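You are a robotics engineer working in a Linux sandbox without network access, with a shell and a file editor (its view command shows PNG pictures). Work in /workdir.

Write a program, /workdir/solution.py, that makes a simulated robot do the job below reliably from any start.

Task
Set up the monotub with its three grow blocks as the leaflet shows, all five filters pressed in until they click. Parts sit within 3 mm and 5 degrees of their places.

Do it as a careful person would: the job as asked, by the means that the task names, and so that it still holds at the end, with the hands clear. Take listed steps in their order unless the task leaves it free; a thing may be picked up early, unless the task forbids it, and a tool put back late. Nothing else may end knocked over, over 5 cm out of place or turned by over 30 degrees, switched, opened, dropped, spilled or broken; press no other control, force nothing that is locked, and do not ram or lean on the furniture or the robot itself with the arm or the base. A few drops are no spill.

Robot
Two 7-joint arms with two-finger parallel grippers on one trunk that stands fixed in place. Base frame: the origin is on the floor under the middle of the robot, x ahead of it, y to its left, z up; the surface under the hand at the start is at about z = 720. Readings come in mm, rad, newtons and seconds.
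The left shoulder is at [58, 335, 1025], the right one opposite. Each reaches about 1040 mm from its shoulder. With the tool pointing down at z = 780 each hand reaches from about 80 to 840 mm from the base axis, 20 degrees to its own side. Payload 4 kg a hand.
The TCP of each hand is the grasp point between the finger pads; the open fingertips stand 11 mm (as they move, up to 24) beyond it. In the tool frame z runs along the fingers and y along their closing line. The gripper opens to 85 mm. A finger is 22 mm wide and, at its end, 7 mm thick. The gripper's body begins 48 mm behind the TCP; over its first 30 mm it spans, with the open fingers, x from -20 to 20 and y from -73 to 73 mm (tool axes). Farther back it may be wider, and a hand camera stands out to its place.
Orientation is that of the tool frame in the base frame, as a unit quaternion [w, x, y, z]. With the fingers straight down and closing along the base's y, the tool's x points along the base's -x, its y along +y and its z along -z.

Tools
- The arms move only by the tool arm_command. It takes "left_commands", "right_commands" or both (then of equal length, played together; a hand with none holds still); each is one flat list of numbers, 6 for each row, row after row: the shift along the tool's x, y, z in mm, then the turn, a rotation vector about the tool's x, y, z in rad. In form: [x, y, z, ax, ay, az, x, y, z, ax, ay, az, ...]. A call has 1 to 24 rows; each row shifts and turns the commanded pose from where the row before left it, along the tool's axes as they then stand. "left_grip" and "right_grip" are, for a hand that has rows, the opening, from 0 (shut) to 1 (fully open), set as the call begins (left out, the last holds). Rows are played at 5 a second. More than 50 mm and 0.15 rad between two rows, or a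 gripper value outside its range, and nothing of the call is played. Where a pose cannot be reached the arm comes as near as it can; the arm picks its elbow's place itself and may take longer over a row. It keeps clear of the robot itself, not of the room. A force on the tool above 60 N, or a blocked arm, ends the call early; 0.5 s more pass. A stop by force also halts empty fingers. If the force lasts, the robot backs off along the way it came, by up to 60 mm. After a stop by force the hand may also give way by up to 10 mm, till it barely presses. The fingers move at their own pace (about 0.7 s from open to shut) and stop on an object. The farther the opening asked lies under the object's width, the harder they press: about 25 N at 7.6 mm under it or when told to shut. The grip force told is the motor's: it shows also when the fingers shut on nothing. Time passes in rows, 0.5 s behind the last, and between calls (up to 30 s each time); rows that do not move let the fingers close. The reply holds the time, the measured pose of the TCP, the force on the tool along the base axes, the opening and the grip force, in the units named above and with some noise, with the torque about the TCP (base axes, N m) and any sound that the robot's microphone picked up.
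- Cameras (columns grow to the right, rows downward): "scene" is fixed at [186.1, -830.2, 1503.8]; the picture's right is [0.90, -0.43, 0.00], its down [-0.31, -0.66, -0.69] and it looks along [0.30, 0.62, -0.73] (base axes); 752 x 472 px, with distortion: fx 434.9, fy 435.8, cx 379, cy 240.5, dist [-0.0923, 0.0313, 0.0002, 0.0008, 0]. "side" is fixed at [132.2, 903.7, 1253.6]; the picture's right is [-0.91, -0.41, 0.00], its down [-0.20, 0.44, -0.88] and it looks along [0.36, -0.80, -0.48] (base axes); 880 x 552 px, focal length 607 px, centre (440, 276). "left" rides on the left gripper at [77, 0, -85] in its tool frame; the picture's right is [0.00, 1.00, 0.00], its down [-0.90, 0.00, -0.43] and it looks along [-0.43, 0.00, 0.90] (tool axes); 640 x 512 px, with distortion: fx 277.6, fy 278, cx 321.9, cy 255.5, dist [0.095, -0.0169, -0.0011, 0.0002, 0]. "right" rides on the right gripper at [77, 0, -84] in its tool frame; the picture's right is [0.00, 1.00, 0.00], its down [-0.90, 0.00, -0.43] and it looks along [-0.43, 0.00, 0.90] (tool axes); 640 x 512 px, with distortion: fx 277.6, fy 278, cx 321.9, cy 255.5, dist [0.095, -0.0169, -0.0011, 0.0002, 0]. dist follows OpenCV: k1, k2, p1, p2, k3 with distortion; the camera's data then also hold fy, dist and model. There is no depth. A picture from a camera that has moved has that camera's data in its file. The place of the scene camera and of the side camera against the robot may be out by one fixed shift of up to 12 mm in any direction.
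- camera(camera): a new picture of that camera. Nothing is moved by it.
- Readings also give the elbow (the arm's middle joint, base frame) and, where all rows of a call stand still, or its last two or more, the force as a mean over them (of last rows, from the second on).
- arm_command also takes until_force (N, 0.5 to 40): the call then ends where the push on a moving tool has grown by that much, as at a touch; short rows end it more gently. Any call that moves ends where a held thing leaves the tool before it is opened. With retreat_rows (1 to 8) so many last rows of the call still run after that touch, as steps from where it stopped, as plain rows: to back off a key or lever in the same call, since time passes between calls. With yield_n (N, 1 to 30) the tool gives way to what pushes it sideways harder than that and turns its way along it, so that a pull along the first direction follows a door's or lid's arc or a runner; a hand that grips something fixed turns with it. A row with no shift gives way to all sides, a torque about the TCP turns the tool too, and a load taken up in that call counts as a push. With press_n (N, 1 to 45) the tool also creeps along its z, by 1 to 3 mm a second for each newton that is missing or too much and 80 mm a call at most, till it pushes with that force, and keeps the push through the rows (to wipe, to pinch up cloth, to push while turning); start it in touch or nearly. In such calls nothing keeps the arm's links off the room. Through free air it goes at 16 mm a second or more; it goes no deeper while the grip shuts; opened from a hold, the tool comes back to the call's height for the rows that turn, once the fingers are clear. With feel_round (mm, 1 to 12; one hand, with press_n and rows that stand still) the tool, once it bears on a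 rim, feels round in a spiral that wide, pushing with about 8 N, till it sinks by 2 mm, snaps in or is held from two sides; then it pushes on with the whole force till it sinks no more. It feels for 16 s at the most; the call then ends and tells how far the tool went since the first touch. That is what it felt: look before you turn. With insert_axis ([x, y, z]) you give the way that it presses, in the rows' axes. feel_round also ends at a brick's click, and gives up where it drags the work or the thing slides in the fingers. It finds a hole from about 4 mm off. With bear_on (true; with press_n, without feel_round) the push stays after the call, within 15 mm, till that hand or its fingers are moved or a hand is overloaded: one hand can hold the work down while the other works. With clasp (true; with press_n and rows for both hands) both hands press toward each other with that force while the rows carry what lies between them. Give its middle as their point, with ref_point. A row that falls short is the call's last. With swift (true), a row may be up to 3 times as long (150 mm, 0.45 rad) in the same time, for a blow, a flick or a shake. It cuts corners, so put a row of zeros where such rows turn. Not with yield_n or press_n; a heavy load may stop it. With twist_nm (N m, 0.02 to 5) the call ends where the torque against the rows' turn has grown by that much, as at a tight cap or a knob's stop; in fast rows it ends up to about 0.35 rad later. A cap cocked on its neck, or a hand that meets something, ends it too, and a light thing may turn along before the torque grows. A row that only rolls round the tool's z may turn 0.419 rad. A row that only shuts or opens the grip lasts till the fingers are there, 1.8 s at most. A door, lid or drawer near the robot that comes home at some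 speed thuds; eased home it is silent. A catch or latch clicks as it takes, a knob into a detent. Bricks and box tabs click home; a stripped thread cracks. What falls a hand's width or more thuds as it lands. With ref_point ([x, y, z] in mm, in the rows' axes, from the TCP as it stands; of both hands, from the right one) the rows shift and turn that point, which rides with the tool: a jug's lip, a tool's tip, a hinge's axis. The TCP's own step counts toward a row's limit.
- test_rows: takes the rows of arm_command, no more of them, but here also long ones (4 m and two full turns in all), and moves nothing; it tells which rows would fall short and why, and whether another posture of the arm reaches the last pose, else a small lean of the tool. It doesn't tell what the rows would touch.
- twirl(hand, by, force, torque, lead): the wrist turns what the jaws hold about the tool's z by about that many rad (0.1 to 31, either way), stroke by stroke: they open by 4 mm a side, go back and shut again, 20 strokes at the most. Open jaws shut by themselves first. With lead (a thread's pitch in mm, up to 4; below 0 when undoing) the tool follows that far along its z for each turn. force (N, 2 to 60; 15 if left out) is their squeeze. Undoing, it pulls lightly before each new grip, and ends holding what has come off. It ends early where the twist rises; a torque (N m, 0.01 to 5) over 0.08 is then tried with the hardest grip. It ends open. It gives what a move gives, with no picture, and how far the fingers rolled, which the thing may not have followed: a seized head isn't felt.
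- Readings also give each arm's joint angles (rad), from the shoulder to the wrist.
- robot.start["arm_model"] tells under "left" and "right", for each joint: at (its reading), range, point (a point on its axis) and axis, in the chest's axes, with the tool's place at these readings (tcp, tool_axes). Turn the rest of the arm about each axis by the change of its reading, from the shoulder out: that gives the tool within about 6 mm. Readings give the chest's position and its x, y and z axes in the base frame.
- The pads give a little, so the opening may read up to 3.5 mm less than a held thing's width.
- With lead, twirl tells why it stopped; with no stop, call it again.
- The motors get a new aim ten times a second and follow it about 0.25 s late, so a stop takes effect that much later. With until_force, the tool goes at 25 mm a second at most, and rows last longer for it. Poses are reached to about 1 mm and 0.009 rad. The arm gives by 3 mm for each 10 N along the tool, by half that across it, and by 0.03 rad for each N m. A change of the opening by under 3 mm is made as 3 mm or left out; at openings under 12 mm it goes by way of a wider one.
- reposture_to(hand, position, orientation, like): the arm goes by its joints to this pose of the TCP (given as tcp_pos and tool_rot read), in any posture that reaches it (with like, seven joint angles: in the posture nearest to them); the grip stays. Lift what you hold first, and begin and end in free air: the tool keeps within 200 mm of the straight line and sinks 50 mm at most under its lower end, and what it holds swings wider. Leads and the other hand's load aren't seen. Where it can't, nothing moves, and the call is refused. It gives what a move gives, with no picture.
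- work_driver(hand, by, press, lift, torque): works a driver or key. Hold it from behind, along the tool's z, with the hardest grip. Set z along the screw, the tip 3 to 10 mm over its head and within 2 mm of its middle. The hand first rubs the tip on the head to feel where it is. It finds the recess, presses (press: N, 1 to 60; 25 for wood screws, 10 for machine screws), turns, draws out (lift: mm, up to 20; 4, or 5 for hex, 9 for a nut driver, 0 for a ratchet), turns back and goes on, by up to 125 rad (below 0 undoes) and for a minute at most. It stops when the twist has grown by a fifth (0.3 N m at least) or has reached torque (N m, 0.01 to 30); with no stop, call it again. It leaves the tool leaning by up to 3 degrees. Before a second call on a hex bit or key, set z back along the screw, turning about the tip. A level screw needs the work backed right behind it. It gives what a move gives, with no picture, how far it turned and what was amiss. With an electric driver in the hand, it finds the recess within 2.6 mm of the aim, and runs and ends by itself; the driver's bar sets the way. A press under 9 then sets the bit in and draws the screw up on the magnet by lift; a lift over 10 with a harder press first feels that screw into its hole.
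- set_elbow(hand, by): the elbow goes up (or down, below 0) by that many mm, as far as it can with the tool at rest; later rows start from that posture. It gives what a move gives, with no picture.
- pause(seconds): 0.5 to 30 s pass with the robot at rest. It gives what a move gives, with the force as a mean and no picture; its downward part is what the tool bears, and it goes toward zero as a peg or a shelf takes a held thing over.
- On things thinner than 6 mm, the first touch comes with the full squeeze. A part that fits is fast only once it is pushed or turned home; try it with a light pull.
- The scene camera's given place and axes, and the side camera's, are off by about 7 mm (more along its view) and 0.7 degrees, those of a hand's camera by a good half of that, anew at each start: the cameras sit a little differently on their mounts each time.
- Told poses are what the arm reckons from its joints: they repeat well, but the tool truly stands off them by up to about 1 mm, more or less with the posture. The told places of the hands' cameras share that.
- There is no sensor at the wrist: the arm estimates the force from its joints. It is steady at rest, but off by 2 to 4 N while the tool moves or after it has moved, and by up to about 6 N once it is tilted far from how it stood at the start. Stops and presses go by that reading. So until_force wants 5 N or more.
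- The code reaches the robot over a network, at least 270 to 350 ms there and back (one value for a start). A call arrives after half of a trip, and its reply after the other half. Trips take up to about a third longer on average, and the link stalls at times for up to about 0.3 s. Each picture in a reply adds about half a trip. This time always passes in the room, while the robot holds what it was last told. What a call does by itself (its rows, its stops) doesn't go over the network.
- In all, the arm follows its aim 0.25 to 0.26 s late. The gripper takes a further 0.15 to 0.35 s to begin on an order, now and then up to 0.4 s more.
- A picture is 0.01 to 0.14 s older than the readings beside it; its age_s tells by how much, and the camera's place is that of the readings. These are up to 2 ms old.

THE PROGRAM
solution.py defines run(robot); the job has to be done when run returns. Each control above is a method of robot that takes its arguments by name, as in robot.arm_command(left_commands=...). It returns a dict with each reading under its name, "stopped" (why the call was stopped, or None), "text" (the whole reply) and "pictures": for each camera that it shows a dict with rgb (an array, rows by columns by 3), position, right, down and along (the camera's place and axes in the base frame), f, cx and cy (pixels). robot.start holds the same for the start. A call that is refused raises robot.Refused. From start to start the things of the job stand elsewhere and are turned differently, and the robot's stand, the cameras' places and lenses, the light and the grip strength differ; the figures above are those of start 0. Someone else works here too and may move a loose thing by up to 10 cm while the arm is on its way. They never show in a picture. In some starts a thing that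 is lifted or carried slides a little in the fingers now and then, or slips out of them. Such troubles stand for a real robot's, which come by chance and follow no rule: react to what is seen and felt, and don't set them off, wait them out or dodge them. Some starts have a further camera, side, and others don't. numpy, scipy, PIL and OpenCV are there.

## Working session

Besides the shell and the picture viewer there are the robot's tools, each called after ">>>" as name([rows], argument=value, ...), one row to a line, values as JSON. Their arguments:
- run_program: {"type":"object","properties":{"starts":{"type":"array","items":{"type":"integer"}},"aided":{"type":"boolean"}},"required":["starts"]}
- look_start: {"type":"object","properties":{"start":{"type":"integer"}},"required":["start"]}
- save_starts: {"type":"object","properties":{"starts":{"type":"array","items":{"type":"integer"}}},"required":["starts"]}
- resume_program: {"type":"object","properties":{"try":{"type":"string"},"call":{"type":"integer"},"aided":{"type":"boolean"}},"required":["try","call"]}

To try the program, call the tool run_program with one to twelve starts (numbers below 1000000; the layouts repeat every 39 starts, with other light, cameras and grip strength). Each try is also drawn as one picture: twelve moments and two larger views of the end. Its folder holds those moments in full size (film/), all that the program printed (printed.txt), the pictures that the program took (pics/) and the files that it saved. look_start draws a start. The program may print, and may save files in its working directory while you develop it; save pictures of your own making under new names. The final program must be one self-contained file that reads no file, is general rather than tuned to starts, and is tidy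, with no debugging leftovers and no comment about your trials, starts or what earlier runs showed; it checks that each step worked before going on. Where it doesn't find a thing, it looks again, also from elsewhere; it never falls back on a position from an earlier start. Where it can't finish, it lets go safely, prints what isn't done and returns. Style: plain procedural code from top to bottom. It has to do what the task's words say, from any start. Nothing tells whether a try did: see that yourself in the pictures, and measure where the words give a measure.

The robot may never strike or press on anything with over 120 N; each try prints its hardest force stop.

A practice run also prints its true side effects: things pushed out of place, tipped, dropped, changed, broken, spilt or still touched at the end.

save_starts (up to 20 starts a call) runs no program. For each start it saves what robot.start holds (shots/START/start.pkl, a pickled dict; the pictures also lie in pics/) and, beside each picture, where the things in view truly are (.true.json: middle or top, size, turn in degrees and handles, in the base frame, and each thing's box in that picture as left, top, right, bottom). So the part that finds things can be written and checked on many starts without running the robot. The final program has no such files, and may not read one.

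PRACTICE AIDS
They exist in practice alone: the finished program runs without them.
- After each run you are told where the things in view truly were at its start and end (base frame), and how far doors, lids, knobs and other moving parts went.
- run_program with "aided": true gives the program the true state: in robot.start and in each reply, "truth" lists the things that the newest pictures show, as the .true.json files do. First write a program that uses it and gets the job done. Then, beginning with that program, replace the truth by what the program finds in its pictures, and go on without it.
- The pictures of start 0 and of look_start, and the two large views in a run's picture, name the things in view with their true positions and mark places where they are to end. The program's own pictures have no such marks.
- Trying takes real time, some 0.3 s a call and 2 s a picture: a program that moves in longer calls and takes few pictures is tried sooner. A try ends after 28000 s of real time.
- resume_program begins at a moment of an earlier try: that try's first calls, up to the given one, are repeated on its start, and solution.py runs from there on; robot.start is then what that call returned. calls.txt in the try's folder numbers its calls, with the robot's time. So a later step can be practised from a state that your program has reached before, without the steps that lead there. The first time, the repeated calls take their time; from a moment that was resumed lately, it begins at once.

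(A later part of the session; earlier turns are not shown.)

```bash
cd /workdir; cat src/d_track.py src/e_plan.py
```

```text
# ---------------------------------------------------------------- keeping track of the things
# A thing has a kind and a pose. It counts as placed once it belongs to the tub and moves with it.
# The play of a fit is given along and about three axes: those of the base, or of the tool for GRIPPED.

WHOLE_TABLE = (620, -40), (400, 820)    # its middle, and how far it reaches from there
RESTING = [10, 10, 0.01, 0.005, 0.005, 10]
FLOATING = [10, 10, 3, 0.005, 0.005, 10]
PERCHED = [5, 5, 2, 2, 2, 5]
FALLEN = [5, 5, 5, 5, 5, 5]
GRIPPED = [5, 0.5, 5, 1.5, 8, 1.5]


def known(thing):
    return thing.pose[2, 3] > 0


def lose(thing):
    """Puts a thing far under the place where it was last known to be."""
    thing.pose = at(*thing.pose[:2, 3], -2000)


def loose_ones(*kinds):
    """The things that are not yet placed; with kinds, those of them that are known and of these kinds."""
    loose = [thing for thing in KIT.things if not thing.placed]
    return [thing for thing in loose if known(thing) and any(thing.kind is kind for kind in kinds)] if kinds else loose


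def company(thing):
    """The things that move as one with a thing."""
    return [other for other in KIT.things if other.placed] if thing.placed else [thing]


def fit_thing(thing, pose, views, play=RESTING):
    others = np.r_[solids_of(KIT.things, *company(thing)),
                   moved_solids(pose @ inv(thing.pose), solids_of(company(thing), thing))]
    return fit(thing.kind, pose, views, others, leeway(at(), pose, play))


def search(thing, views, middle, half):
    """The best fit of a thing that stands upright in an area, away from the others of its kind, or None."""
    level = thing.pose[2, 3] if thing.placed and thing is not KIT.tub else TABLE
    twins = [carry(other.pose, other.kind.middle) for other in KIT.things
             if other.kind is thing.kind and other is not thing]
    best = None
    for pose, score in candidates(thing.kind, views, middle, half, level, 3 + len(twins)):
        if score < 0.2 or any(norm(carry(pose, thing.kind.middle) - twin) < 30 for twin in twins):
            continue
        step = {VENT.name: 30, LID.name: 180}.get(thing.kind.name, 360)
        for yaw in range(0, 360, step):
            result = fit_thing(thing, pose @ rz(yaw), views)
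            result.merit = result.share + score
            if result.merit > (best.merit if best else 0.8) and result.share > 0.35:
                best = result
    note('search', thing.kind.name, best and (show(best.pose), round(best.share, 2), round(best.merit, 2), best.count))  #D
    return best


def likest(kind, pose, other):
    """Of the poses in which a part looks as it does at a pose, the most upright and nearest to another."""
    return min((pose @ like for like in kind.likenesses), key=lambda new: 100 * tilt_of(new) + apart(new, other)[1])


def settle(thing, pose):
    """Gives a thing a new pose, and takes its company along."""
    change = likest(thing.kind, pose, thing.pose) @ inv(thing.pose)
    for other in company(thing):
        other.pose = change @ other.pose


def trim(thing, view):
    """Corrects the height of a camera on its mount by a big thing under it, whose own height is known."""
    result = fit_thing(thing, thing.pose, [view], FLOATING)
    if result.share > 0.72 and result.count > 150 and view.tool[2, 3] < 1000 and camera_of(view)[2, 2] < -0.72:
        error = np.clip((result.pose - thing.pose)[2, 3], -1.6, 1.6)
        note('trim', view.hand, round(error, 2), round(result.share, 2), result.count)  #D
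        BOT.mount[view.hand] = inv(view.tool) @ raised(camera_of(view), -error / 2)


def fit_near(thing, views, enough=0.8):
    """The fit of a thing at its place or, if that is not good enough, the best of those from round about."""
    result = fit_thing(thing, thing.pose, views)
    starts = [shifted(thing.pose, (*3.5 * side, 0)) for side in spokes(8) if result.share < enough]
    return max([result] + [fit_thing(thing, start, views) for start in starts], key=lambda some: some.share)


def fit_filled_tub(view):
    """Fits the tub together with what is in it, for a view that shows little of its rim."""
    parts = [(inv(KIT.tub.pose) @ thing.pose, thing.kind) for thing in company(KIT.tub)]
    whole = Record(middle=TUB.middle, edges=np.concatenate([moved_edges(pose, kind.edges) for pose, kind in parts]),
                   solids=np.concatenate([moved_solids(pose, kind.solids) for pose, kind in parts[1:]]))
    return fit(whole, KIT.tub.pose, [view], solids_of(loose_ones()), leeway(at(), KIT.tub.pose, RESTING))


def measure_contents(view):
    """Measures anew where the grid and the blocks are that have been placed in the tub."""
    for thing in company(KIT.tub):
        if thing.kind is GRID or thing.kind is BLOCK:
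            thing.pose = fit_near(thing, [view], 0.9).pose
            note('CONTENT', thing.kind.name, show(inv(KIT.tub.pose) @ thing.pose))  #D


def locate(thing, views):
    """Finds a thing again at or near its place. Returns the share of its edges that bear it out, 0 if too few."""
    result = fit_near(thing, views)
    note('locate', thing.kind.name, show(inv(thing.pose) @ result.pose), round(result.share, 2), result.count)  #D
    if result.share < thing.kind.sure + 0.05 and tilt_of(thing.pose) < 5:
        other = search(thing, views, thing.pose[:2, 3], (130, 130))
        if other and other.share > result.share:
            result = other
    if result.share < 0.4:
        return 0
    settle(thing, result.pose)
    if thing is KIT.top and len(views) == 1:
        trim(thing, views[0])
        settle(thing, fit_thing(thing, thing.pose, views).pose)
    return result.share


def find_in_hand(thing, view):
    """Finds how a held thing sits in the fingers, where it may have slid or swung. Tells whether it did."""
    def attempt(pose, *reaches):
        return fit(thing.kind, pose, [view], solids_of([]), leeway(view.tool, pose, GRIPPED), *reaches)
    result = attempt(view.tool @ inv(thing.grip))
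    if result.share < thing.kind.sure + 0.03:
        slides = [at(x, 0, z) @ about((0, 0, 10), ry(angle))
                  for x, z, angle in product((-6, 0, 6), (0, 6, 12), range(-40, 41, 8))]
        rough = [attempt(view.tool @ slide @ inv(thing.grip), (5, 3, 2)) for slide in slides]
        rough.sort(key=lambda some: -some.share)
        slid = max((attempt(some.pose) for some in rough[:5]), key=lambda some: some.share)
        result = slid if slid.share > result.share + 0.1 else result
    note('in hand', thing.kind.name, show(inv(view.tool) @ result.pose @ thing.grip), round(result.share, 2), result.count)  #D
    if result.share < thing.kind.sure - 0.15:
        return False
    thing.pose, thing.grip = result.pose, inv(result.pose) @ view.tool
    return True


def sightings(thing, views):
    """The likeliest places for the middle of a lost thing, which may lie at any height."""
    others, found, places = solids_of(KIT.things, thing), [], []
    for level in range(0, 140, 33):
        for pose, score in candidates(thing.kind, views, *WHOLE_TABLE, TABLE + level, 15):
            score -= norm((pose - thing.pose)[:2, 3]) / 1200 + level / 2000
            found.append((score, carry(pose, thing.kind.middle)))
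    for _, place in sorted(found, key=lambda some: -some[0]):
        if distances(place[None], others)[0] > 0 and all(norm((place - other)[:2]) > 45 for other in places):
            places.append(place)
    note('sightings', [(round(float(a), 2), b.round()) for a, b in sorted(found, key=lambda some: -some[0])[:6]], np.round(places[:3]).tolist())  #D
    return places[:3]


def fit_fallen(thing, views, place):
    """The best fit, in any attitude, of a thing near a place. A block's top is told by its speckles."""
    others, fits = solids_of(KIT.things, thing), []
    for (pose, score), yaw in product(tumbles(thing.kind, views, place), (0, 180) if thing.kind is LID else (0,)):
        result = fit_thing(thing, pose @ rz(yaw), views, FALLEN)
        result.merit = result.share + score / 2
        if distances(carry(result.pose, thing.kind.middle[None]), others)[0] > 0:
            fits.append(result)
        note('tumble', show(result.pose), round(result.share, 2), round(float(score), 2))  #D
    best = max(fits, key=lambda result: result.merit, default=None)
    best = max(filter(None, (best, search(thing, views, place[:2], (60, 60)))), key=lambda some: some.share, default=None)
    if best and thing.kind is BLOCK:
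        fits = [fit_thing(thing, best.pose @ about(BLOCK.middle, ry(roll) @ rz(yaw)), views, FALLEN)
                for roll, yaw in product(range(0, 360, 90), (0, 180))]
        for result in fits:
            pattern = speckles(result.pose, views, others)
            match = 0.35 if pattern is None else max([0] + [pattern @ other for other in KIT.speckles])
            result.merit = result.share + match / 2
            note('speckles', show(result.pose), round(result.share, 2), pattern is not None and (np.array(KIT.speckles) @ pattern).round(2))  #D
        best = max(fits, key=lambda result: result.merit - tilt_of(result.pose) / 1e4)
    return best


# ---------------------------------------------------------------- planning
# Each way of doing a thing has a cost, which is infinite where it cannot be done.
# A grip is a pose of the tool on a part, with the part's width between the pads.

def grips_of(width, tips, spot, yaws, pitches, rolls=(0,)):
    """The grips from above that put the fingertips at a height.

    With rolls the part may be taken askew, to reach farther: it comes straight as the fingers shut.
    """
    grips = []
    for yaw, pitch in product(yaws, pitches):
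        tip, back = at(*spot, tips + 11 * abs(np.sin(np.radians(pitch)))), at(z=-fingertip(width))
        takes = [((roll / 5) ** 2, raised(tip, abs(roll) / 7) @ pointing(yaw, pitch, roll) @ back) for roll in rolls]
        grips.append(Record(cost=(pitch / 15) ** 2, width=width, tool=tip @ pointing(yaw, pitch) @ back, takes=takes))
    return grips


def grid_grips():
    """The grips on a tab of the grid. The more the tool leans, the farther it grips from the wall it leans to."""
    return [grip for side, pitch in product((1, -1), range(9, 28, 3))
            for grip in grips_of(6, 21.5, (41.4, side * (12 - pitch)), [90 * side], [pitch], range(-24, 25, 4))]


def turning_grips(kind):
    """The grips from all sides, for a part that has fallen over."""
    grips = []
    for cost, width, line, depths in HANDLING[kind.name].pinches:
        for yaw, pitch, depth in product((0, 180), range(0, 360, 15), depths):
            tool = line @ pointing(yaw, pitch) @ at(z=depth - fingertip(width))
            if distances(carry(tool, gripper_skin(width + 8)), kind.solids).min() > 0:
                grips.append(Record(cost=cost + (8 - depth) / 2, width=width, tool=tool, takes=[(0, tool)]))
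    return grips


def handling(grips, wider, looser, pinches=()):
    """A part's grips, how much wider than the part the fingers open to take it and to let it go,
    and its pinches: lines along the y axis of a frame, each with a cost, a width and depths."""
    return Record(grips=grips, wider=wider, looser=looser, pinches=pinches)


def pinch(width, x, z):
    return [(0, width, at(x, 0, z), (8, 2, -3))]


HANDLING = {
    GRID.name: handling(grid_grips(), 24, 16),
    BLOCK.name: handling(grips_of(55, 36, (0, 0), (90,), range(-10, 31, 5), range(-12, 13, 4)), 15, 4.5,
                         [(abs(y) / 4, width, at(0, y, 29.75) @ across, (-8,))
                          for y in (-45, 0, 45) for width, across in ((55, rz(90)), (59.5, rx(90)))]),
    LID.name: handling(grips_of(14, 18.5, (0, 0), (90, -90), range(-15, 41, 5)), 26, 20),
    VENT.name: handling(grips_of(37, 10, (13, 0), (180, 0), range(-15, 16, 5)), 15, 13, pinch(37, 5, 18.5)),
    NOZZLE.name: handling(grips_of(30, 17, (0, 0), (0,), range(-15, 31, 5)), 20, 16, pinch(30, 0, 21)),
    GAUGE.name: handling(grips_of(50, 12.5, (0, 0), (0,), range(-10, 21, 5)), 18, 16, pinch(50, 0, 18.5)),
    FAN.name: handling(grips_of(50, 11, (0, 0), (0,), range(-10, 21, 5)), 18, 16, pinch(50, 0, 12)),
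    CAP.name: handling(grips_of(49.5, 7, (0, 0), (0,), range(-10, 21, 5)), 18, 16, pinch(49.5, 0, 11.5))}
TABLETOP = [box(2000, 2000, 0, TABLE + 2)]
EXIT = 45    # how far a tool is drawn out from a grip before it goes straight up
NEARLY = 17    # how far before its seat a vent filter is lined up


def strain(hand, *poses):
    """How awkward the worst of these tool poses is for an arm."""
    worst = 0
    for pose in poses:
        tilt, line = angle_of(-pose[2, 2]), wrist_of(pose) - SHOULDER[hand]
        twist = abs((heading(pose[:3, 0]) - heading(line) + 180) % 360 - 180)
        if tilt > 63 or not NEAREST < norm(line) < FARTHEST or twist > 150:
            return np.inf
        forearm, fingers = (heading([way[:2] @ unit(line[:2]), -way[2]])
                            for way in (wrist_of(pose) - elbow_of(hand, pose), pose[:3, 2]))
        excesses = [max(norm(line) - 680, 320 - norm(line)) / 25, (twist - 90) / 30, (tilt - 30) / 4,
                    (abs(fingers - forearm - 57) - 50) / 6]
        worst = max(worst, np.square(np.maximum(excesses, 0)).sum() + max(-SIDE[hand] * pose[1, 3], 0) / 100)
    return worst


def nearness(points, solids, room, least):
    """The cost of points coming nearer to the solids than room; they must keep a least distance."""
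    gap = distances(points, solids).min(initial=1e3)
    return np.inf if gap < least else (max(room - gap, 0) / 2) ** 2


def tightness(tool, opening, solids, room=8, least=1):
    """The cost of the gripper coming nearer to the solids than it should."""
    axis = tool @ np.array([(20, 0, -70, 1), (0, 0, -240, 1)]).T
    solids = solids[(solids @ axis).max(axis=1).min(axis=1, initial=1e3) < 140]
    return nearness(carry(tool, gripper_skin(round(opening))), solids, room, least)


def arm_points(hand, pose):
    """Points along the forearm and the gripper."""
    return np.r_[np.linspace(elbow_of(hand, pose), wrist_of(pose), 8), np.linspace(wrist_of(pose), pose[:3, 3], 8),
                 carry(pose, [(65, 0, -100)])]


def crowding(hand, pose, other):
    """The cost of an arm coming near the other one, whose tool is at the pose other."""
    gap = norm(arm_points(hand, pose)[:, None] - arm_points(OTHER[hand], other), axis=2).min()
    return np.inf if gap < 125 else (max(220 - gap, 0) / 30) ** 2


def cheapest(ways, further=lambda way: 0):
    """Of ways that have a cost the one that costs least with its further cost added, or None."""
    best = None
    for way in sorted(ways, key=lambda way: way.cost):
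        if way.cost >= (best.cost if best else np.inf):
            break
        way.cost += further(way)
        if way.cost < (best.cost if best else np.inf):
            best = way
    return best


def plan_exit(tool, pads, opening, load=np.zeros((0, 3))):
    """The best way to draw a tool and the points of its load out along the pads of a grip, so far that they can go
    straight up. It slants where they lie under something that juts out of the tub."""
    solids = solids_of(company(KIT.tub))

    def further(way):
        return max(tightness(shifted(tool, length * way.outward), opening, some)
                   + nearness(load + length * way.outward, some, 4, -4)
                   for length, some in ((15, solids), (30, solids), (EXIT, shadows(solids))))
    return cheapest([Record(cost=(slant / 20) ** 2, outward=way_out(pads, slant)) for slant in range(-60, 61, 20)],
                    further)


def plan_take(hand, thing, pose, grip):
    """The best way to take a thing at a pose with a grip. The fingers may just brush a loose neighbour."""
    placed = company(KIT.tub)
    firm, loose = np.r_[solids_of(placed), TABLETOP], solids_of(KIT.things, thing, *placed)
    ways = []
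    for like, (cost, tool) in product(thing.kind.likenesses, grip.takes):
        cost += strain(hand, pose @ like @ tool, raised(pose @ like @ tool, 30))
        cost += 100 * (pose @ like @ grip.tool)[2, 1] ** 2
        ways += [Record(cost=cost + more, like=like, tool=like @ tool, opening=grip.width + wider)
                 for more, wider in ((0, HANDLING[thing.kind.name].wider), (6, 6)) if grip.width > 20 or not more]

    def further(way):
        tool = pose @ way.tool
        cost = tightness(tool, way.opening, firm) + tightness(tool, way.opening, loose, least=-4)
        way.exit = cost < np.inf and plan_exit(tool, pose @ way.like @ grip.tool, way.opening,
                                               carry(pose, thing.kind.edges[:, 0]))
        return cost + way.exit.cost if way.exit else np.inf
    return cheapest(ways, further)


def plan_brace(hand, vent, pusher):
    """The best way for a hand to pinch a wall of the tub while the other pushes at a vent."""
    end = rz(heading(vent[:3, 0]))
    line = (inv(end) @ vent)[1, 3]
    spots = [(-143.5, y, 90, 0) for y in (-45, 0, 45)]
    spots += [(x, y, 0, 4) for x in (-100, -50, 0) for y in (-98.5, 98.5)]
    ways = []
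    for x, y, yaw, cost in spots:
        for grip in grips_of(3, 114, (x, y), (yaw, yaw + 180), range(-20, 41, 10)):
            tool = KIT.tub.pose @ end @ grip.tool
            ways.append(Record(cost=cost + grip.cost + ((y - line) / 45) ** 2 + strain(hand, tool, raised(tool, 40)),
                               tool=end @ grip.tool))
    solids = solids_of(KIT.things, KIT.tub)
    return cheapest(ways, lambda way: crowding(hand, KIT.tub.pose @ way.tool, pusher)
                    + tightness(KIT.tub.pose @ way.tool, 25, solids))


def parting(pose, tool, opening):
    """Where a tool that has set a block down leaning goes once it is open: so far outward that its
    inner fingertip has pushed the block, which slips inward as it comes upright, back to its pose."""
    local = inv(pose) @ tool
    side = np.sign(local[0, 2])
    tips = carry(local, [(x, y * opening / 2, fingertip(opening)) for x in (-11, 11) for y in (-1, 1)])
    return pose @ at(side * (-27.6 - np.sort(side * tips[:, 0])[1])) @ local


def plan_put(hand, thing, seats, grip, width):
    """The best way to bring a thing, with the tool at the pose grip on it, to one of some seats."""
    solids = np.r_[solids_of(KIT.things, thing), TABLETOP]
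    ways = []
    for seat, like in product(seats, thing.kind.likenesses):
        local = seat.local @ seat.lean @ like
        tool = seat.base.pose @ local @ grip
        opening = width + max(HANDLING[thing.kind.name].looser, 10 * (seat.base is KIT.table))
        ways.append(Record(cost=seat.cost + strain(hand, tool, raised(tool, seat.entry)),
                           seat=seat, local=local, opening=opening))

    def further(way):
        tool = way.seat.base.pose @ way.local @ grip
        if way.seat.by_wall:
            tool = parting(place_of(way.seat), tool, way.opening)
        cost = tightness(tool, way.opening, solids, 6)
        if thing.kind is VENT and way.seat.base is KIT.tub:
            stretch = norm(wrist_of(shifted(tool, NEARLY * place_of(way.seat)[:3, 0])) - SHOULDER[hand]) - FARTHEST
            way.brace = stretch < 5 and plan_brace(OTHER[hand], way.seat.local, tool)
            cost += way.brace.cost + (max(stretch + 12, 0) / 4) ** 2 if way.brace else np.inf
        return cost
    return cheapest(ways, further)


def plan_pull(thing, seats):
    """A way to pull the tub a little nearer, if a vent is almost out of reach and nothing lies in the way, or None."""
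    shift = -30 * place_of(seats[0])[:3, 0]
    loose = np.concatenate([carry(other.pose, other.kind.edges[:, 0]) for other in loose_ones()])
    if shift[0] > -20 or distances(loose - shift, solids_of([KIT.tub])).min() < 20:
        return None
    for hand, grip in product(HANDS, HANDLING[VENT.name].grips):
        put = plan_put(hand, thing, seats, grip.tool, grip.width)
        if put and put.cost < 18:
            return None
    braces = {hand: plan_brace(hand, seats[0].local, PARKED[OTHER[hand]]) for hand in HANDS}
    return cheapest(Record(cost=way.cost, hand=hand, tool=way.tool, shift=shift) for hand, way in braces.items() if way)


def plan_move(thing, pose, seats, grips=None):
    """The best way to bring a thing from a pose to one of some seats with one grip, unlike those that failed."""
    def further(way):
        way.take = plan_take(way.hand, thing, pose, way.grip)
        way.put = way.take and plan_put(way.hand, thing, seats, way.grip.tool, way.grip.width)
        if not way.put:
            return np.inf
        likenesses = [apart(tool, pose @ way.take.tool)[1] < 8 for hand, tool in thing.failed if hand == way.hand]
        return way.take.cost + way.put.cost + 4 * len(likenesses) + 8 * sum(likenesses)
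    return cheapest([Record(cost=grip.cost, hand=hand, grip=grip, thing=thing)
                     for hand, grip in product(HANDS, grips or HANDLING[thing.kind.name].grips)], further)


def seat_of(base, local, entry, cost=0.0, lean=np.eye(4), by_wall=False):
    """A place on a base, which a part comes down to from the height entry, leaning if need be."""
    return Record(base=base, local=local, entry=entry, cost=cost, lean=lean, by_wall=by_wall)


def place_of(seat):
    return seat.base.pose @ seat.local


def block_seats(x):
    """A block's seat in a pocket of the grid. Next to the tub's wall it leans inward, to leave room for the hand."""
    local, side = halfway(at(x, 0, 12), inv(KIT.tub.pose) @ KIT.grid.pose @ at(x, 0, 8)), np.sign(x)
    if not side:
        return [seat_of(KIT.tub, local, 125)]
    return [seat_of(KIT.tub, local, 125, lean / 3, at(1.5 * side) @ about((-24 * side, 0, 4), ry(-lean * side)), True)
            for lean in range(6, 12)]


def vent_seats(vent):
    """A filter's seat, also with the filter rolled about its stem, which lets the arm lean sideways."""
    return [seat_of(KIT.tub, vent, 40, 2 * abs(roll), about(VENT.middle, rx(roll))) for roll in (0, -20, 20)]


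def free_seats(thing, attitude=np.eye(4)):
    """Seats for a thing on the bare table among the other things, those handy for both arms first."""
    solids = solids_of(KIT.things, thing)
    points = carry(attitude, thing.kind.edges[:, 0] - thing.kind.middle)
    lean = at(z=-points[:, 2].min()) @ attitude @ at(*-thing.kind.middle)
    body = np.concatenate([points[::3] * (share, share, 0) + 2 * UP for share in (1, 0.7, 0.4)])
    upright = tilt_of(attitude) < 1
    places = product(range(340, 781, 40), range(-600, 601, 40))
    for x, y in sorted(places, key=lambda place: np.hypot(place[0] - 58, abs(place[1]) + 335)):
        for yaw in range(0, max(thing.kind.period, 1) if upright else 360, 30):
            points = carry(at(x, y, TABLE) @ rz(yaw), body)
            if distances(points, KIT.area).max() < 0 and distances(points, solids).min() > (20 if upright else 35):
                yield seat_of(KIT.table, at(x, y) @ rz(yaw), 15, np.hypot(x - 58, abs(y) + 335) / 50, lean)


def plan_relay(thing, seats):
    """A way to a free seat from which the thing can be brought on, or None."""
    ways = []
    for seat in islice(free_seats(thing), 150):
        way = plan_move(thing, thing.pose, [seat])
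        onward = way and plan_move(thing, place_of(seat), seats)
        if onward:
            way.cost += onward.cost
            ways.append(way)
        if len(ways) == 5:
            break
    return cheapest(ways)


def plan_turn(thing):
    """A way to set a fallen thing down upright, or so far over that it tips upright; failing that,
    on its side or at least in a handier place."""
    grips = [grip for grip in turning_grips(thing.kind)
             if any(plan_take(hand, thing, thing.pose, grip) for hand in HANDS)]
    leans = (0, 33, -33, 90, -90, 125, -125) if thing.kind is BLOCK else (0, 75, -75, 90, -90)
    for attitude in [ry(lean) for lean in leans] + [rx(90), rx(-90), ry(180)]:
        way = grips and plan_move(thing, thing.pose, list(islice(free_seats(thing, attitude), 100)), grips)
        if way:
            return way
    return None


def plan_step(things, seats):
    """The best way to bring one of some things to a seat, or else a step nearer to it."""
    ways = [plan_move(thing, thing.pose, seats) for thing in things]
    way = cheapest(filter(None, ways), lambda way: apart(way.thing.pose, place_of(way.put.seat))[0] / 30)
    for thing in things:
        way = way or (tilt_of(thing.pose) < 45 and plan_relay(thing, seats)) or plan_turn(thing)
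    return way


def cells_of(points):
    return np.int32(np.clip(points[:, :2] / 10 + (0, 100), 0, 199))


def terrain(floor, *but):
    """The heights of what stands on the table, widened by a margin, in cells of 10 mm.

    Behind the kit, where the leaflet leans, they rise as well.
    """
    behind = KIT.area[0, KIT.area[0, :, 0] > 0.3]
    beyond = (np.mgrid[0:2000:10, -1000:1000:10].transpose(1, 2, 0) @ behind[:, :2].T + behind[:, 3]).max(axis=2)
    heights = np.float32(TABLE + np.clip(1.4 * (beyond - 40), floor, 270))
    for thing in KIT.things:
        if not any(thing is other for other in but):
            points = carry(thing.pose, thing.kind.edges[:, 0])
            outline = cv2.convexHull(cells_of(points)[:, ::-1].copy())
            heights = np.maximum(heights, cv2.fillConvexPoly(0 * heights, outline, points[:, 2].max()))
    return cv2.dilate(heights, np.ones((7, 7)))


def headroom(heights, points):
    """How far the points stand above the terrain, less a margin."""
    return (points[:, 2] - heights[tuple(cells_of(points).T)]).min() - 22


def plan_detour(hand, pose, load, step):
    """A path that brings the points of a load to a pose, round small things that it would knock away if it fell."""
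    big = [thing for thing in KIT.things if thing.placed or thing.kind.radius > 50 or not known(thing)]
    small = terrain(0, BOT.held[hand], *big) > TABLE
    direct = path_through(hand, [pose], step)
    aside = unit(np.cross(UP, (pose - direct[0])[:3, 3]))
    paths = [direct]
    for offset in range(-240, 241, 60):
        via = shifted(direct[len(direct) // 2], offset * aside)
        if strain(hand, via) < 10 and distances(via[None, :3, 3], KIT.area)[0] < -60:
            paths.append(path_through(hand, [via, pose], step))
    return min(paths, key=lambda path: sum(1 + 4 * small[tuple(cells_of(carry(some, load)).T)].any() for some in path))


def posts_for(hand, target, place, heights):
    """The ways for a hand to have its camera at or above a place, with a target well in view."""
    posts = []
    for yaw, pitch in product(range(0, 360, 30), range(-30, 46, 15)):
        tool = viewpoint(place, yaw, pitch)
        tool = raised(tool, max(-headroom(heights, carry(tool, gripper_skin(OPEN)[::7])), 0))
        x, y, z = unit(carry(inv(tool @ MOUNT), target))
        if z > 0.85 and y < 0.1:
            posts.append(Record(cost=strain(hand, tool) + (x / 0.2) ** 2 + (y / 0.2 + 0.5) ** 2, hand=hand, tool=tool))
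    return posts
```

```bash
cd /workdir; sed -n 1,330p src/f_act.py
```

```text
# ---------------------------------------------------------------- getting about

PARKED = {hand: at(380, 500 * SIDE[hand], 1020) @ pointing(180) for hand in HANDS}


def follow(hand):
    """Lets what a hand holds go along with it, and checks that it is still held."""
    thing = BOT.held[hand]
    if thing:
        thing.pose = BOT.tool[hand] @ inv(thing.grip)
        if width_of(hand) < thing.width - 4 or 'left the tool' in str(BOT.reply['stopped']):
            BOT.held[hand] = None
            lose(thing)
            expect(False, f'the {thing.kind.name} slipped out of the fingers')


def go(hand, *poses, **options):
    ended = move({hand: poses}, **options)
    follow(hand)
    return ended


def creep(hand, *poses, step=5.0, force=8):
    """Moves slowly and stops at a touch. Tells whether the hand got to the last pose."""
    go(hand, *poses, step=step, until_force=force)
    return apart(BOT.tool[hand], poses[-1])[0] < 3


def close_in(hand, pose):
    """Corrects the place of a hand that is nearly at a pose till it is there."""
    for _ in range(4):
        distance, angle = apart(BOT.tool[hand], pose)
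        if distance < 0.7 and angle < 0.4:
            return
        go(hand, pose, step=3)


def load_of(hand):
    """Points of what a hand holds, in the tool frame."""
    thing = BOT.held[hand]
    return carry(inv(thing.grip), thing.kind.edges[:, 0]) if thing else np.zeros((0, 3))


def drawn_out(hand, tool):
    """Where a hand goes from a pose to come clear of what it is at."""
    way = plan_exit(tool, tool, width_of(hand), carry(tool, load_of(hand)))
    return shifted(tool, EXIT * (way.outward if way else way_out(tool)))


def rise(hand, height):
    """Draws a hand out along its fingers and then straight up to a height."""
    clear = drawn_out(hand, BOT.tool[hand])
    go(hand, clear, step=15)
    go(hand, raised(clear, max(height - clear[2, 3], 0)))


def flipped(hand):
    """Whether the shoulder or the wrist of an arm has turned over, so that a joint may soon run into its end."""
    joints = np.array(BOT.reply[hand + '_joint angles'])
    return joints[[1, 5]].min() < -0.3 or np.abs(joints[[0, 2, 4]]).max() > 2.5


def unflip(hand):
    """Brings an arm that has flipped back to its usual posture, high above the table."""
    if flipped(hand):
        note('UNFLIP', hand, np.round(BOT.reply[hand + '_joint angles'], 2))  #D
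        rise(hand, 1080)
        pose = raised(PARKED[hand], 60)
        try:
            keep(BOT.robot.reposture_to(hand=hand, position=pose[:3, 3].tolist(), like=[0, 0.4, 0, 1.5, 0, 1.3, 0],
                                        orientation=np.roll(Rotation.from_matrix(pose[:3, :3]).as_quat(), 1).tolist()))
        except BOT.robot.Refused:
            note('REFUSED')  #D
            go(hand, pose)
        follow(hand)


def route(hand, pose, step, opening):
    """Poses that lead to a pose over whatever is in between, with a load no higher than it has to be."""
    thing = BOT.held[hand]
    points = np.r_[gripper_skin(round(max(width_of(hand), opening or 0)))[::3], load_of(hand)]
    heights = terrain(0 if thing and all(map(known, KIT.things)) else 130, thing)
    path = plan_detour(hand, pose, load_of(hand), step) if thing else path_through(hand, [pose], step)
    places = np.array([some[:3, 3] for some in path])
    needs = places[:, 2] - [headroom(heights, carry(some, points)) for some in path]
    needs[[0, -1]] = np.maximum(needs, places[:, 2])[[0, -1]]
    levels = (needs - 1.3 * norm(places[:, None, :2] - places[:, :2], axis=2)).max(axis=1)
    return [raised(some, level - some[2, 3]) for some, level in zip(path, levels)]


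def travel(hand, pose, opening=None):
    """Goes to a pose, slowly with a load. Tells whether the arm reaches it."""
    step = 25 if BOT.held[hand] else 40
    for _ in range(2):
        unflip(hand)
        way = route(hand, pose, step, opening) if max(apart(BOT.tool[hand], pose)) > 12 else []
        expect(go(hand, *way, pose, step=1.25 * step - 1, opening=opening), 'the way was blocked')
        distance, angle = apart(BOT.tool[hand], within_reach(hand, pose))
        if distance < 8 and angle < 3:
            return True
        note('SHORT', hand, round(distance), round(angle), np.round(BOT.reply[hand + '_joint angles'], 2))  #D
    return False


def reach(hand, pose, opening=None):
    expect(travel(hand, pose, opening), f'the {hand} arm falls short')


def park(hand):
    if apart(BOT.tool[hand], PARKED[hand])[0] > 20:
        travel(hand, PARKED[hand], OPEN)


# ---------------------------------------------------------------- looking over the table

def tour():
    """Pictures of the whole table from above, each time from other places."""
    shift = np.array([(0, 0, 0), (-70, 60, -30), (50, -40, 20)][KIT.tours % 3])
    KIT.tours += 1
    views = []
    for hand in HANDS:
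        unflip(hand)
        if BOT.tool[hand][2, 3] < 980:
            park(hand)
    for place, pitch in (((560, 480, 1150), 5), ((720, 270, 1150), 30)):
        move({hand: [viewpoint((place + shift) * (1, SIDE[hand], 1), 180, pitch)] for hand in HANDS}, opening=OPEN)
        views += [look(hand) for hand in HANDS]
    for hand in HANDS:
        post = viewpoint(((560, 90, 1170) + shift) * (1, SIDE[hand], 1), 90 * SIDE[hand], 20)
        move({hand: [post], OTHER[hand]: [PARKED[OTHER[hand]]]})
        views.append(look(hand))
    return views


def views_round(place, radius):
    """Close pictures, from four sides, of something at a place."""
    views, distance, heights = [], 70 + 0.85 * radius, terrain(130)
    for side in spokes(4, 0.5):
        eye = place + distance * np.r_[side, 1.5]
        post = cheapest([post for hand in HANDS for post in posts_for(hand, place, eye, heights)],
                        lambda post: 5 * (views != [] and post.hand != views[-1].hand))
        if post:
            park(OTHER[post.hand])
            travel(post.hand, post.tool, OPEN)
            views.append(look(post.hand))
    return views


def examine(thing, overview):
    """Finds a thing that may have fallen, wherever and however it lies."""
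    for place in sightings(thing, overview):
        views = views_round(place, thing.kind.radius)
        result = len(views) > 1 and fit_fallen(thing, views, place)
        if result and result.share > thing.kind.sure - 0.12:
            settle(thing, result.pose)
            if tilt_of(thing.pose) < 5 and thing.pose[2, 3] < TABLE + 3:
                thing.pose = at(*thing.pose[:2, 3], TABLE) @ rz(heading(thing.pose[:3, 0]))
            thing.examined = True
            note('EXAMINED', thing.kind.name, show(thing.pose), round(result.share, 2))  #D
            return


def find_all(views, things):
    """Finds things again, or anew where they stand upright. Loose ones that are not found are lost."""
    for thing in things:
        if not (known(thing) and locate(thing, views)):
            result = search(thing, views, *WHOLE_TABLE)
            if result:
                settle(thing, result.pose)
            elif not thing.placed:
                lose(thing)


def survey():
    """Looks for everything on the table again, closely for the things that are in doubt or not found."""
    views = tour()
    for thing in loose_ones():
        if thing.doubtful:
            lose(thing)
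    find_all(views, [KIT.top] + list(filter(known, loose_ones())))
    for thing in loose_ones():
        if not known(thing):
            examine(thing, views)
        thing.doubtful = False


def first_survey():
    """Calibrates the hand cameras on the fingers and the things, and finds the things."""
    views = [view_of(hand, BOT.robot.start['pictures'][hand]) for hand in HANDS] + tour()
    for view in views[2:4]:
        find_pads(view)
    calibrate(views, [], (3, 2, 2, 1.5))
    for some in (KIT.things[:3], KIT.things[3:]):
        find_all(views, some)
        calibrate(views, list(filter(known, KIT.things)), (4, 3, 2, 2, 1.5))
    for _ in range(2):
        if not all(map(known, KIT.things)):
            more = tour()
            find_all(more, [thing for thing in KIT.things if not known(thing)])
            views += more
    expect(known(KIT.tub), 'the tub cannot be found')
    found = list(filter(known, KIT.things))
    feet = np.concatenate([carry(thing.pose, thing.kind.edges[:, 0])[:, :2] for thing in found])
    KIT.area = np.insert(ConvexHull(feet).equations, 2, 0, axis=1)[None]
    patterns = [speckles(thing.pose, views, solids_of(found, thing)) for thing in found if thing.kind is BLOCK]
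    KIT.speckles = [pattern for pattern in patterns if pattern is not None]
    note('survey', [(t.kind.name, show(t.pose)) for t in KIT.things], [show(inv(MOUNT) @ BOT.mount[h]) for h in HANDS])  #D


def stays(thing, view):
    """Finds a thing again, from higher up if need be. Tells whether it still is where it was."""
    hand, before = view.hand, thing.pose
    sure = locate(thing, [view]) > thing.kind.sure
    if not sure:
        rise(hand, 1080)
        least = 0 if thing.placed or thing.examined else thing.kind.sure
        expect(locate(thing, [look(hand)]) > least, f'the {thing.kind.name} is not as it was')
    distance, angle = apart(before, thing.pose)
    if distance > 8 or (angle > 6 and thing.kind.period):
        return False
    if not sure:
        go(hand, drawn_out(hand, view.tool))
        creep(hand, view.tool)
    return True


def watch(hand):
    """A picture of the tub's rim, best from a corner, past the big part that the other hand holds over it."""
    posts, heights, target = [], terrain(130), carry(KIT.tub.pose, (0, 0, 60))
    for side in spokes(24):
        for post in posts_for(hand, target, carry(KIT.tub.pose, (*300 * side, 290)), heights):
            post.cost += 12 * (side[0] ** 2 - side[1] ** 2) ** 2
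            posts.append(post)
    post = cheapest(posts, lambda post: crowding(hand, post.tool, BOT.tool[OTHER[hand]]))
    expect(post, 'there is no place to watch the tub from')
    travel(hand, post.tool, OPEN)
    return look(hand)


# ---------------------------------------------------------------- taking and putting

def take(way):
    """Takes a thing as planned, looking at it on the way down. Tells False if it has been moved."""
    hand, thing, grip, outward = way.hand, way.thing, way.grip, way.take.exit.outward
    note('take', thing.kind.name, hand, tool_angles(hand, thing.pose @ way.take.tool).round(), round(way.cost, 1), way.take.opening)  #D
    park(OTHER[hand])
    reach(hand, shifted(thing.pose @ way.take.tool, EXIT * outward + 65 * UP), way.take.opening)
    if not stays(thing, look(hand)):
        return False
    go(hand, shifted(thing.pose @ way.take.tool, EXIT * outward), step=20, rest=2)
    if not stays(thing, look(hand)):
        return False
    arrived = creep(hand, thing.pose @ way.take.tool)
    if not stays(thing, look(hand)):
        rise(hand, 0)
        return False
    expect(arrived, f'something is in the way at the {thing.kind.name}')
    excess = set_grip(hand, grip.width - 12) - grip.width
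    note('width', width_of(hand))  #D
    expect(-3.6 < excess < {GRID.name: 12, BLOCK.name: 5}.get(thing.kind.name, 3), f'the fingers missed the {thing.kind.name}')
    in_wall = thing.kind is VENT and any(apart(KIT.tub.pose @ vent, thing.pose)[0] < 25 for vent in VENTS)
    outward = thing.pose[:3, 0] if in_wall else outward
    thing.grip, thing.width, BOT.held[hand] = grip.tool, grip.width, thing
    go(hand, shifted(BOT.tool[hand], EXIT * outward), step=8)
    expect(find_in_hand(thing, look(hand)), f'the {thing.kind.name} cannot be made out in the fingers')
    return True


def let_go(hand, way):
    """Opens a hand and draws it up, clear of what it held."""
    BOT.held[hand] = None
    set_grip(hand, way.opening)
    if way.seat.by_wall:
        target = parting(place_of(way.seat), BOT.tool[hand], width_of(hand))
        for _ in range(3):
            go(hand, halfway(BOT.tool[hand], target), step=1.5)
        go(hand, target, step=1)
    go(hand, shifted(BOT.tool[hand], 40 * way_out(BOT.tool[hand])), step=10)


def set_aside(hand, seats):
    """Sets the held thing down on the table, feeling for it. Tells whether its pose is sure."""
    thing = BOT.held[hand]
    way = plan_put(hand, thing, seats, thing.grip, thing.width)
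    expect(way, f'there is no room to set the {thing.kind.name} down')
    goal = KIT.table.pose @ way.local
    note('aside', show(goal), tool_angles(hand, goal @ thing.grip).round(), round(way.cost, 1))  #D
    reach(hand, raised(goal, 35) @ thing.grip)
    seen = find_in_hand(thing, look(hand))
    arrived = creep(hand, goal @ thing.grip, step=3)
    let_go(hand, way)
    thing.pose = goal
    return seen and arrived and tilt_of(way.seat.lean) < 1


def aim(hand, seats, offset):
    """Brings the held thing to an offset from the best of its seats, and looks at both. Returns the way."""
    thing = BOT.held[hand]
    big = thing.kind.radius > 100
    for _ in range(4):
        way = plan_put(hand, thing, seats, thing.grip, thing.width)
        expect(way, f'the {thing.kind.name} cannot be put in its place as it is held')
        held = place_of(way.seat) @ offset @ inv(way.seat.local) @ way.local
        reach(hand, raised(held, way.seat.entry + 20) @ thing.grip)
        view, tub, grip = look(hand), KIT.tub.pose, thing.grip
        still = stays(KIT.top, watch(OTHER[hand]) if big else view)
        expect(find_in_hand(thing, view), f'the {thing.kind.name} cannot be made out in the fingers')
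        follow(hand)
        if still and apart(grip, thing.grip)[1] < 3:
            if thing.kind is BLOCK:
                settle(KIT.tub, fit_filled_tub(view).pose)
                note('FILLED', show(inv(tub) @ KIT.tub.pose))  #D
            if big and apart(tub, KIT.tub.pose)[0] < 2.5:
                settle(KIT.tub, halfway(tub, KIT.tub.pose))
            note('put', thing.kind.name, tool_angles(hand, way.seat.base.pose @ way.local @ thing.grip).round(), round(way.cost, 1))  #D
            return way
        park(OTHER[hand])
    raise Setback('things do not keep still')


def lower(hand, goal, entry):
    """Lowers the held thing from the height entry to a pose. Tells whether it got there."""
    thing = BOT.held[hand]
    if entry > 50:
        go(hand, raised(goal, entry) @ thing.grip, step=10)
        if not creep(hand, raised(goal, 20) @ thing.grip):
            return False
        find_in_hand(thing, look(hand))
        entry = 16
    go(hand, raised(goal, entry) @ thing.grip, step=10)
```

```bash
cd /workdir; sed -n 331,640p src/f_act.py; cat devlog.py; ./build.sh
```

```text
    close_in(hand, raised(goal, entry) @ thing.grip)
    if creep(hand, raised(goal, 2.5) @ thing.grip, step=3) and not BOT.reply['stopped']:
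        close_in(hand, raised(goal, 2.5) @ thing.grip)
        creep(hand, goal @ thing.grip, step=1)
    note('lowered', show(inv(goal) @ thing.pose), force_on(hand))  #D
    return thing.pose[2, 3] - goal[2, 3] < 3.5


def press(shifts):
    """Pushes on in small steps till there is a click, then eases off. Tells whether it clicked."""
    hand = list(shifts)[0]
    before, steps = force_on(hand), 0

    def push():
        return (before - force_on(hand)) @ unit(shifts[hand])
    while 'snap' not in BOT.heard and steps < 22 and push() < 34:
        nudge(shifts)
        steps += 1
    note('pressed', steps, BOT.heard, [force_on(h) for h in shifts])  #D
    while push() > 2 and steps > 0:
        back = min(max(int(push() / 5), 1), steps)
        nudge({name: -back * shift for name, shift in shifts.items()})
        steps -= back
    follow(hand)
    return 'snap' in BOT.heard


def put_in(hand, seats):
    """Lowers the held thing into one of its seats; the fan filter is pressed home."""
    thing = BOT.held[hand]
    for _ in range(3):
        way = aim(hand, seats, at())
        goal, BOT.heard = way.seat.base.pose @ way.local, ''
        if thing.kind is CAP:
            done = thing.clicked = lower(hand, raised(goal, 2.5), way.seat.entry) and press({hand: -1.2 * UP})
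        else:
            done = lower(hand, goal, way.seat.entry)
        if done:
            let_go(hand, way)
            thing.pose = place_of(way.seat)
            return
        go(hand, raised(goal, way.seat.entry) @ thing.grip, step=12)
    expect(False, f'the {thing.kind.name} does not go into its place')


def brace(hand, grip):
    """Pinches a wall of the tub. Tells False if the tub has been moved."""
    reach(hand, raised(KIT.tub.pose @ grip, 60), 30)
    if not stays(KIT.tub, look(hand)):
        return False
    expect(creep(hand, raised(KIT.tub.pose @ grip, 35), KIT.tub.pose @ grip), 'something is in the way at the wall')
    expect(0.8 < set_grip(hand, 0) < 6, 'the fingers missed the wall')
    return True


def unbrace(hand):
    set_grip(hand, width_of(hand) + 18)
    rise(hand, 0)
    park(hand)


def pull_tub(way):
    """Pulls the tub along the table by one of its walls."""
    note('PULL', way.hand, way.shift.round())  #D
    park(OTHER[way.hand])
    if brace(way.hand, way.tool):
        KIT.pulled, before = True, BOT.tool[way.hand]
        creep(way.hand, shifted(before, way.shift), step=2, force=25)
        settle(KIT.tub, shifted(KIT.tub.pose, (BOT.tool[way.hand] - before)[:3, 3] * (1, 1, 0)))
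        expect(locate(KIT.tub, [look(way.hand)]), 'the tub is not where it was pulled')
        unbrace(way.hand)


def enter_vent(hand, goal):
    """Brings the held filter's stem into a vent and presses it home. Tells whether it clicked."""
    thing, outward = BOT.held[hand], goal[:3, 0]
    before, nearly, home = (shifted(goal, gap * outward) @ thing.grip for gap in (NEARLY + 12, NEARLY, 1))

    def gap():
        return (thing.pose - goal)[:3, 3] @ outward
    go(hand, raised(before, 60), step=20)
    expect(creep(hand, before, nearly) or creep(hand, nearly), 'something is in the way at the vent')
    go(hand, nearly)
    BOT.heard = ''
    if not creep(hand, home, step=1.5):
        note('again', show(inv(goal) @ thing.pose), force_on(hand))  #D
        creep(hand, home, step=1, force=10)
    note('entered', show(inv(goal) @ thing.pose), force_on(hand))  #D
    if gap() > 8.5:
        send({hand: []}, 4, press_n=10, feel_round=4, insert_axis=(-outward @ BOT.tool[hand][:3, :3]).tolist())
        follow(hand)
        note('felt', show(inv(goal) @ thing.pose), force_on(hand), BOT.reply['text'][:300])  #D
    if gap() < 8.5 and press({hand: -1.2 * outward, OTHER[hand]: 1.2 * outward}):
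        return True
    creep(hand, shifted(BOT.tool[hand], 35 * outward), step=3, force=20)
    return gap() < 12


def push_in(hand, seats):
    """Pushes the held filter into a vent till it clicks, while the other hand holds the tub."""
    thing, helper = BOT.held[hand], OTHER[hand]
    for _ in range(3):
        way = aim(hand, seats, at(55) if thing.grip[0, 0] < 0 else at(10, 0, 45))
        if not brace(helper, way.brace.tool):
            park(helper)
            continue
        view = look(hand)
        expect(locate(KIT.tub, [view]) and find_in_hand(thing, view), 'the filter or its vent cannot be seen')
        goal = KIT.tub.pose @ way.local
        thing.clicked = enter_vent(hand, goal)
        if thing.clicked:
            BOT.held[hand], thing.pose = None, goal
            set_grip(hand, way.opening)
            go(hand, shifted(BOT.tool[hand], 12 * goal[:3, 0]), step=12)
        go(hand, raised(shifted(goal, 40 * goal[:3, 0]), 30) @ thing.grip, step=12)
        unbrace(helper)
        if thing.clicked:
            return
    expect(False, 'the vent filter does not click')


def look_at_seat(hand, thing):
    """Measures a thing that has been let go in its seat, and what it sits on."""
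    go(hand, raised(BOT.tool[hand], 125 if thing.kind.radius > 50 else 25), opening=OPEN)
    view, before = look(hand), KIT.top.pose
    if thing.kind is not LID:
        expect(locate(KIT.top, [view]), 'the tub is not where it was')
    if thing.kind is BLOCK:
        measure_contents(view)
    pose = KIT.top.pose @ inv(before) @ thing.pose
    result = fit_thing(thing, pose, [view], PERCHED)
    note('SITS', thing.kind.name, show(inv(pose) @ result.pose), round(result.share, 2), result.count)  #D
    expect(result.share > thing.kind.sure - 0.1, f'the {thing.kind.name} is not where it was put')
    if thing.kind is not VENT and abs(result.pose - pose)[2, 3] < 4.5 and tilt_of(result.pose) < 4:
        result = fit_thing(thing, pose, [view])
        note('LEVEL', thing.kind.name, show(inv(pose) @ result.pose), round(result.share, 2), result.count)  #D
    thing.pose = result.pose


def seated(thing, seat):
    """Whether a thing is in a seat. A filter must have clicked, and then sits fast."""
    kind, error = thing.kind, inv(place_of(seat)) @ likest(thing.kind, thing.pose, place_of(seat))
    shift = carry(error, kind.middle) - kind.middle
    if thing.placed or kind is VENT or kind is CAP:
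        return (thing.placed or thing.clicked) and norm(shift) < 6
    askew = apart(error, at())[1] if kind.period else tilt_of(error)
    return norm(shift[:2]) < {GRID.name: 1.9, BLOCK.name: 2.4, LID.name: 2.2}.get(kind.name, 4) and abs(shift[2]) < 3 and askew < 3.5


# ---------------------------------------------------------------- the job

def free_hands():
    """Takes the empty hands out of the way, and sets down what the others hold."""
    for hand in HANDS:
        if not BOT.held[hand] and apart(BOT.tool[hand], PARKED[hand])[0] > 20:
            set_grip(hand, width_of(hand) + 16)
            rise(hand, 1000)
            park(hand)
    for hand in HANDS:
        if BOT.held[hand]:
            thing = BOT.held[hand]
            lying = [attitude for attitude in (at(), ry(90), ry(-90), rx(90), rx(-90), ry(180))
                     if max((attitude @ like @ inv(thing.pose))[2, 2] for like in thing.kind.likenesses) > 0.6]
            set_aside(hand, [seat for attitude in lying for seat in islice(free_seats(thing, attitude), 300)])


def sitter(kind, seats):
    """The part of a kind that is in one of some seats, and from now on counts as placed, or None."""
    for thing, seat in product(KIT.things, seats):
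        if thing.kind is kind and seated(thing, seat):
            thing.pose, thing.placed = likest(kind, thing.pose, place_of(seat)), True
            return thing
    return None


def bring(kind, seats):
    """Brings a part of a kind into one of some seats, or does what is needed before that."""
    things = loose_ones(kind)
    pull = things and kind is VENT and not KIT.pulled and plan_pull(things[0], seats)
    if pull:
        pull_tub(pull)
        return
    way = plan_step(things, seats)
    for thing in things:
        thing.doubtful = not way
    expect(way, f'no {kind.name} is found that can be brought to its place')
    hand, thing, tool = way.hand, way.thing, way.thing.pose @ way.take.tool
    try:
        if not take(way):
            return
        if way.put.seat.base is KIT.table:
            thing.doubtful = not set_aside(hand, [way.put.seat])
            return
        (push_in if kind is VENT else put_in)(hand, seats)
        look_at_seat(hand, thing)
    except Setback:
        thing.doubtful = True
        thing.failed += [(hand, tool)] if known(thing) else []
        raise


def install(kind, seats):
    """Sees to it that a part of a kind is in one of some seats, trying again where something goes wrong."""
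    upset = False
    for _ in range(12):
        try:
            if upset or any(thing.doubtful for thing in loose_ones()):
                free_hands()
                survey()
            upset = False
            if not sitter(kind, seats):
                bring(kind, seats)
            if sitter(kind, seats):
                return sitter(kind, seats)
        except Setback as setback:
            print(f'Looking again, as {setback}.')
            upset = True
    raise Setback(f'the {kind.name} could not be put in its place')


def blocks_stay():
    """Looks into the tub. Tells whether its blocks are still in their seats; those that are not count as loose."""
    blocks = [thing for thing in KIT.things if thing.kind is BLOCK]
    target, heights = carry(KIT.tub.pose, (0, 0, 70)), terrain(130)
    post = cheapest(post for hand in HANDS for post in posts_for(hand, target, target + (-40, 0, 280), heights))
    if post:
        park(OTHER[post.hand])
        travel(post.hand, post.tool, OPEN)
        view = look(post.hand)
        locate(KIT.tub, [view])
        measure_contents(view)
        for block in blocks:
            result = fit_thing(block, block.pose, [view], PERCHED)
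            distance, angle = apart(block.pose, result.pose)
            block.doubtful = result.share < BLOCK.sure - 0.15 or distance > 5 or angle > 4
            error = min(apart(block.pose, place_of(block_seats(x)[0]))[0] for x in POCKETS)
            note('CHECK', round(error, 2), round(result.share, 2), result.count)  #D
            block.placed = error < 2.7 and not block.doubtful
    return all(block.placed for block in blocks)


def fill_tub():
    """The steps before the lid. The middle block goes in first, so that its weight holds the grid in place."""
    install(GRID, [seat_of(KIT.tub, at(z=4), 135)])
    for x in POCKETS:
        install(BLOCK, block_seats(x))
    for vent in sorted(VENTS, key=lambda vent: -(KIT.tub.pose @ vent)[0, 3]):
        install(VENT, vent_seats(vent))


def assemble():
    """The steps of the leaflet, in its order."""
    fill_tub()
    if not blocks_stay():
        fill_tub()
    KIT.top = install(LID, [seat_of(KIT.tub, at(z=120) @ rz(yaw), 18) for yaw in (0, 180)])
    install(NOZZLE, [seat_of(KIT.top, at(*NOZZLE_HOLE, 5), 22)])
    install(GAUGE, [seat_of(KIT.top, at(*GAUGE_HOLE, 6), 22)])
    fan = install(FAN, [seat_of(KIT.top, at(*FAN_HOLE, 14), 18)])
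    install(CAP, [seat_of(fan, at(z=18), 16)])


def clear_away():
    """Leaves the hands empty and out of the way. A thing that finds no room is set down where it is."""
    try:
        free_hands()
    except Setback:
        for hand in HANDS:
            if BOT.held[hand]:
                move({hand: [raised(BOT.tool[hand], TABLE - BOT.tool[hand][2, 3])]}, step=5, until_force=6)
                set_grip(hand, width_of(hand) + 16)
                move({hand: [raised(BOT.tool[hand], 120)]})


def begin(robot):
    BOT.robot, BOT.tool, BOT.heard = robot, {}, ''
    BOT.gain = {hand: np.ones(3) for hand in HANDS}
    BOT.mount = {hand: MOUNT for hand in HANDS}
    BOT.held = {hand: None for hand in HANDS}
    keep(robot.start)
    KIT.things = [Record(kind=kind, pose=at(550, 0, -2000), placed=kind is TUB, clicked=False, doubtful=False,
                         examined=False, failed=[]) for kind in PARTS]
    KIT.tub, KIT.top, KIT.grid = KIT.things[0], KIT.things[0], KIT.things[2]
    KIT.table = Record(pose=at(z=TABLE))
    KIT.area, KIT.tours, KIT.pulled = np.array([[(1, 0, 0, -900)]]), 0, False


def run(robot):
    begin(robot)
    try:
        first_survey()
        assemble()
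    except Setback as setback:
        print(f'Stopping, as {setback}.')
    clear_away()
    undone = [thing.kind.name for thing in loose_ones()]
    print('Not in place: ' + ', '.join(undone) + '.' if undone else 'The monotub is set up.')


# ---- development logging (not part of the final program) ----
_run = run
import warnings; warnings.filterwarnings('ignore', message='Gimbal')
_LOG = []
_OUT = []
def show(T):
    return '(%.1f %.1f %.1f | %.1f %.1f %.1f)' % (*T[:3, 3], *Rotation.from_matrix(T[:3, :3]).as_euler('xyz', degrees=True))
def note(*a):
    if not _OUT: _OUT.append(open('log.txt', 'w', buffering=1))
    print(len(_LOG) - 1, 't%.0f' % BOT.reply['t'], *[str(x).replace('np.float64', '') for x in a], file=_OUT[0])
def run(robot):
    import pickle, traceback, time
    log = _LOG
    del log[:]
    def strip(r):
        d = {k: v for k, v in r.items() if k != 'pictures'}
        d['pictures'] = {c: {a: b for a, b in p.items() if a != 'rgb'} for c, p in r.get('pictures', {}).items()}
        if hasattr(KIT, 'things'):
            d['state'] = ([(t.kind.name, t.pose.copy(), t.placed) for t in KIT.things], dict(BOT.mount))
        return d
    class W:
        Refused = robot.Refused
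        start = robot.start
        def __getattr__(self, name):
            f = getattr(robot, name)
            def g(**kw):
                try:
                    r = f(**kw)
                except robot.Refused as e:
                    log.append((name, kw, {'refused': str(e), 'pictures': {}}))
                    raise
                log.append((name, kw, strip(r)))
                if r.get('truth'): globals()['TRUTH'] = r['truth']
                if r.get('heard') and r['heard'] != 'snap': note('HEARD', r['heard'])
                return r
            return g
    log.append(('start', {}, strip(robot.start)))
    globals()['TRUTH'] = robot.start.get('truth')
    try:
        _run(W())
        if robot.start.get('truth'):
            for c in ('scene', 'side'):
                try: W().camera(camera=c)
                except robot.Refused: pass
    except Exception:
        print(traceback.format_exc()[-200:]); note(traceback.format_exc())
    finally:
        print('cpu', round(time.process_time(), 1), 'calls', len(log) - 1)
        pickle.dump(log, open('log.pkl', 'wb'))
1995 solution.py
```

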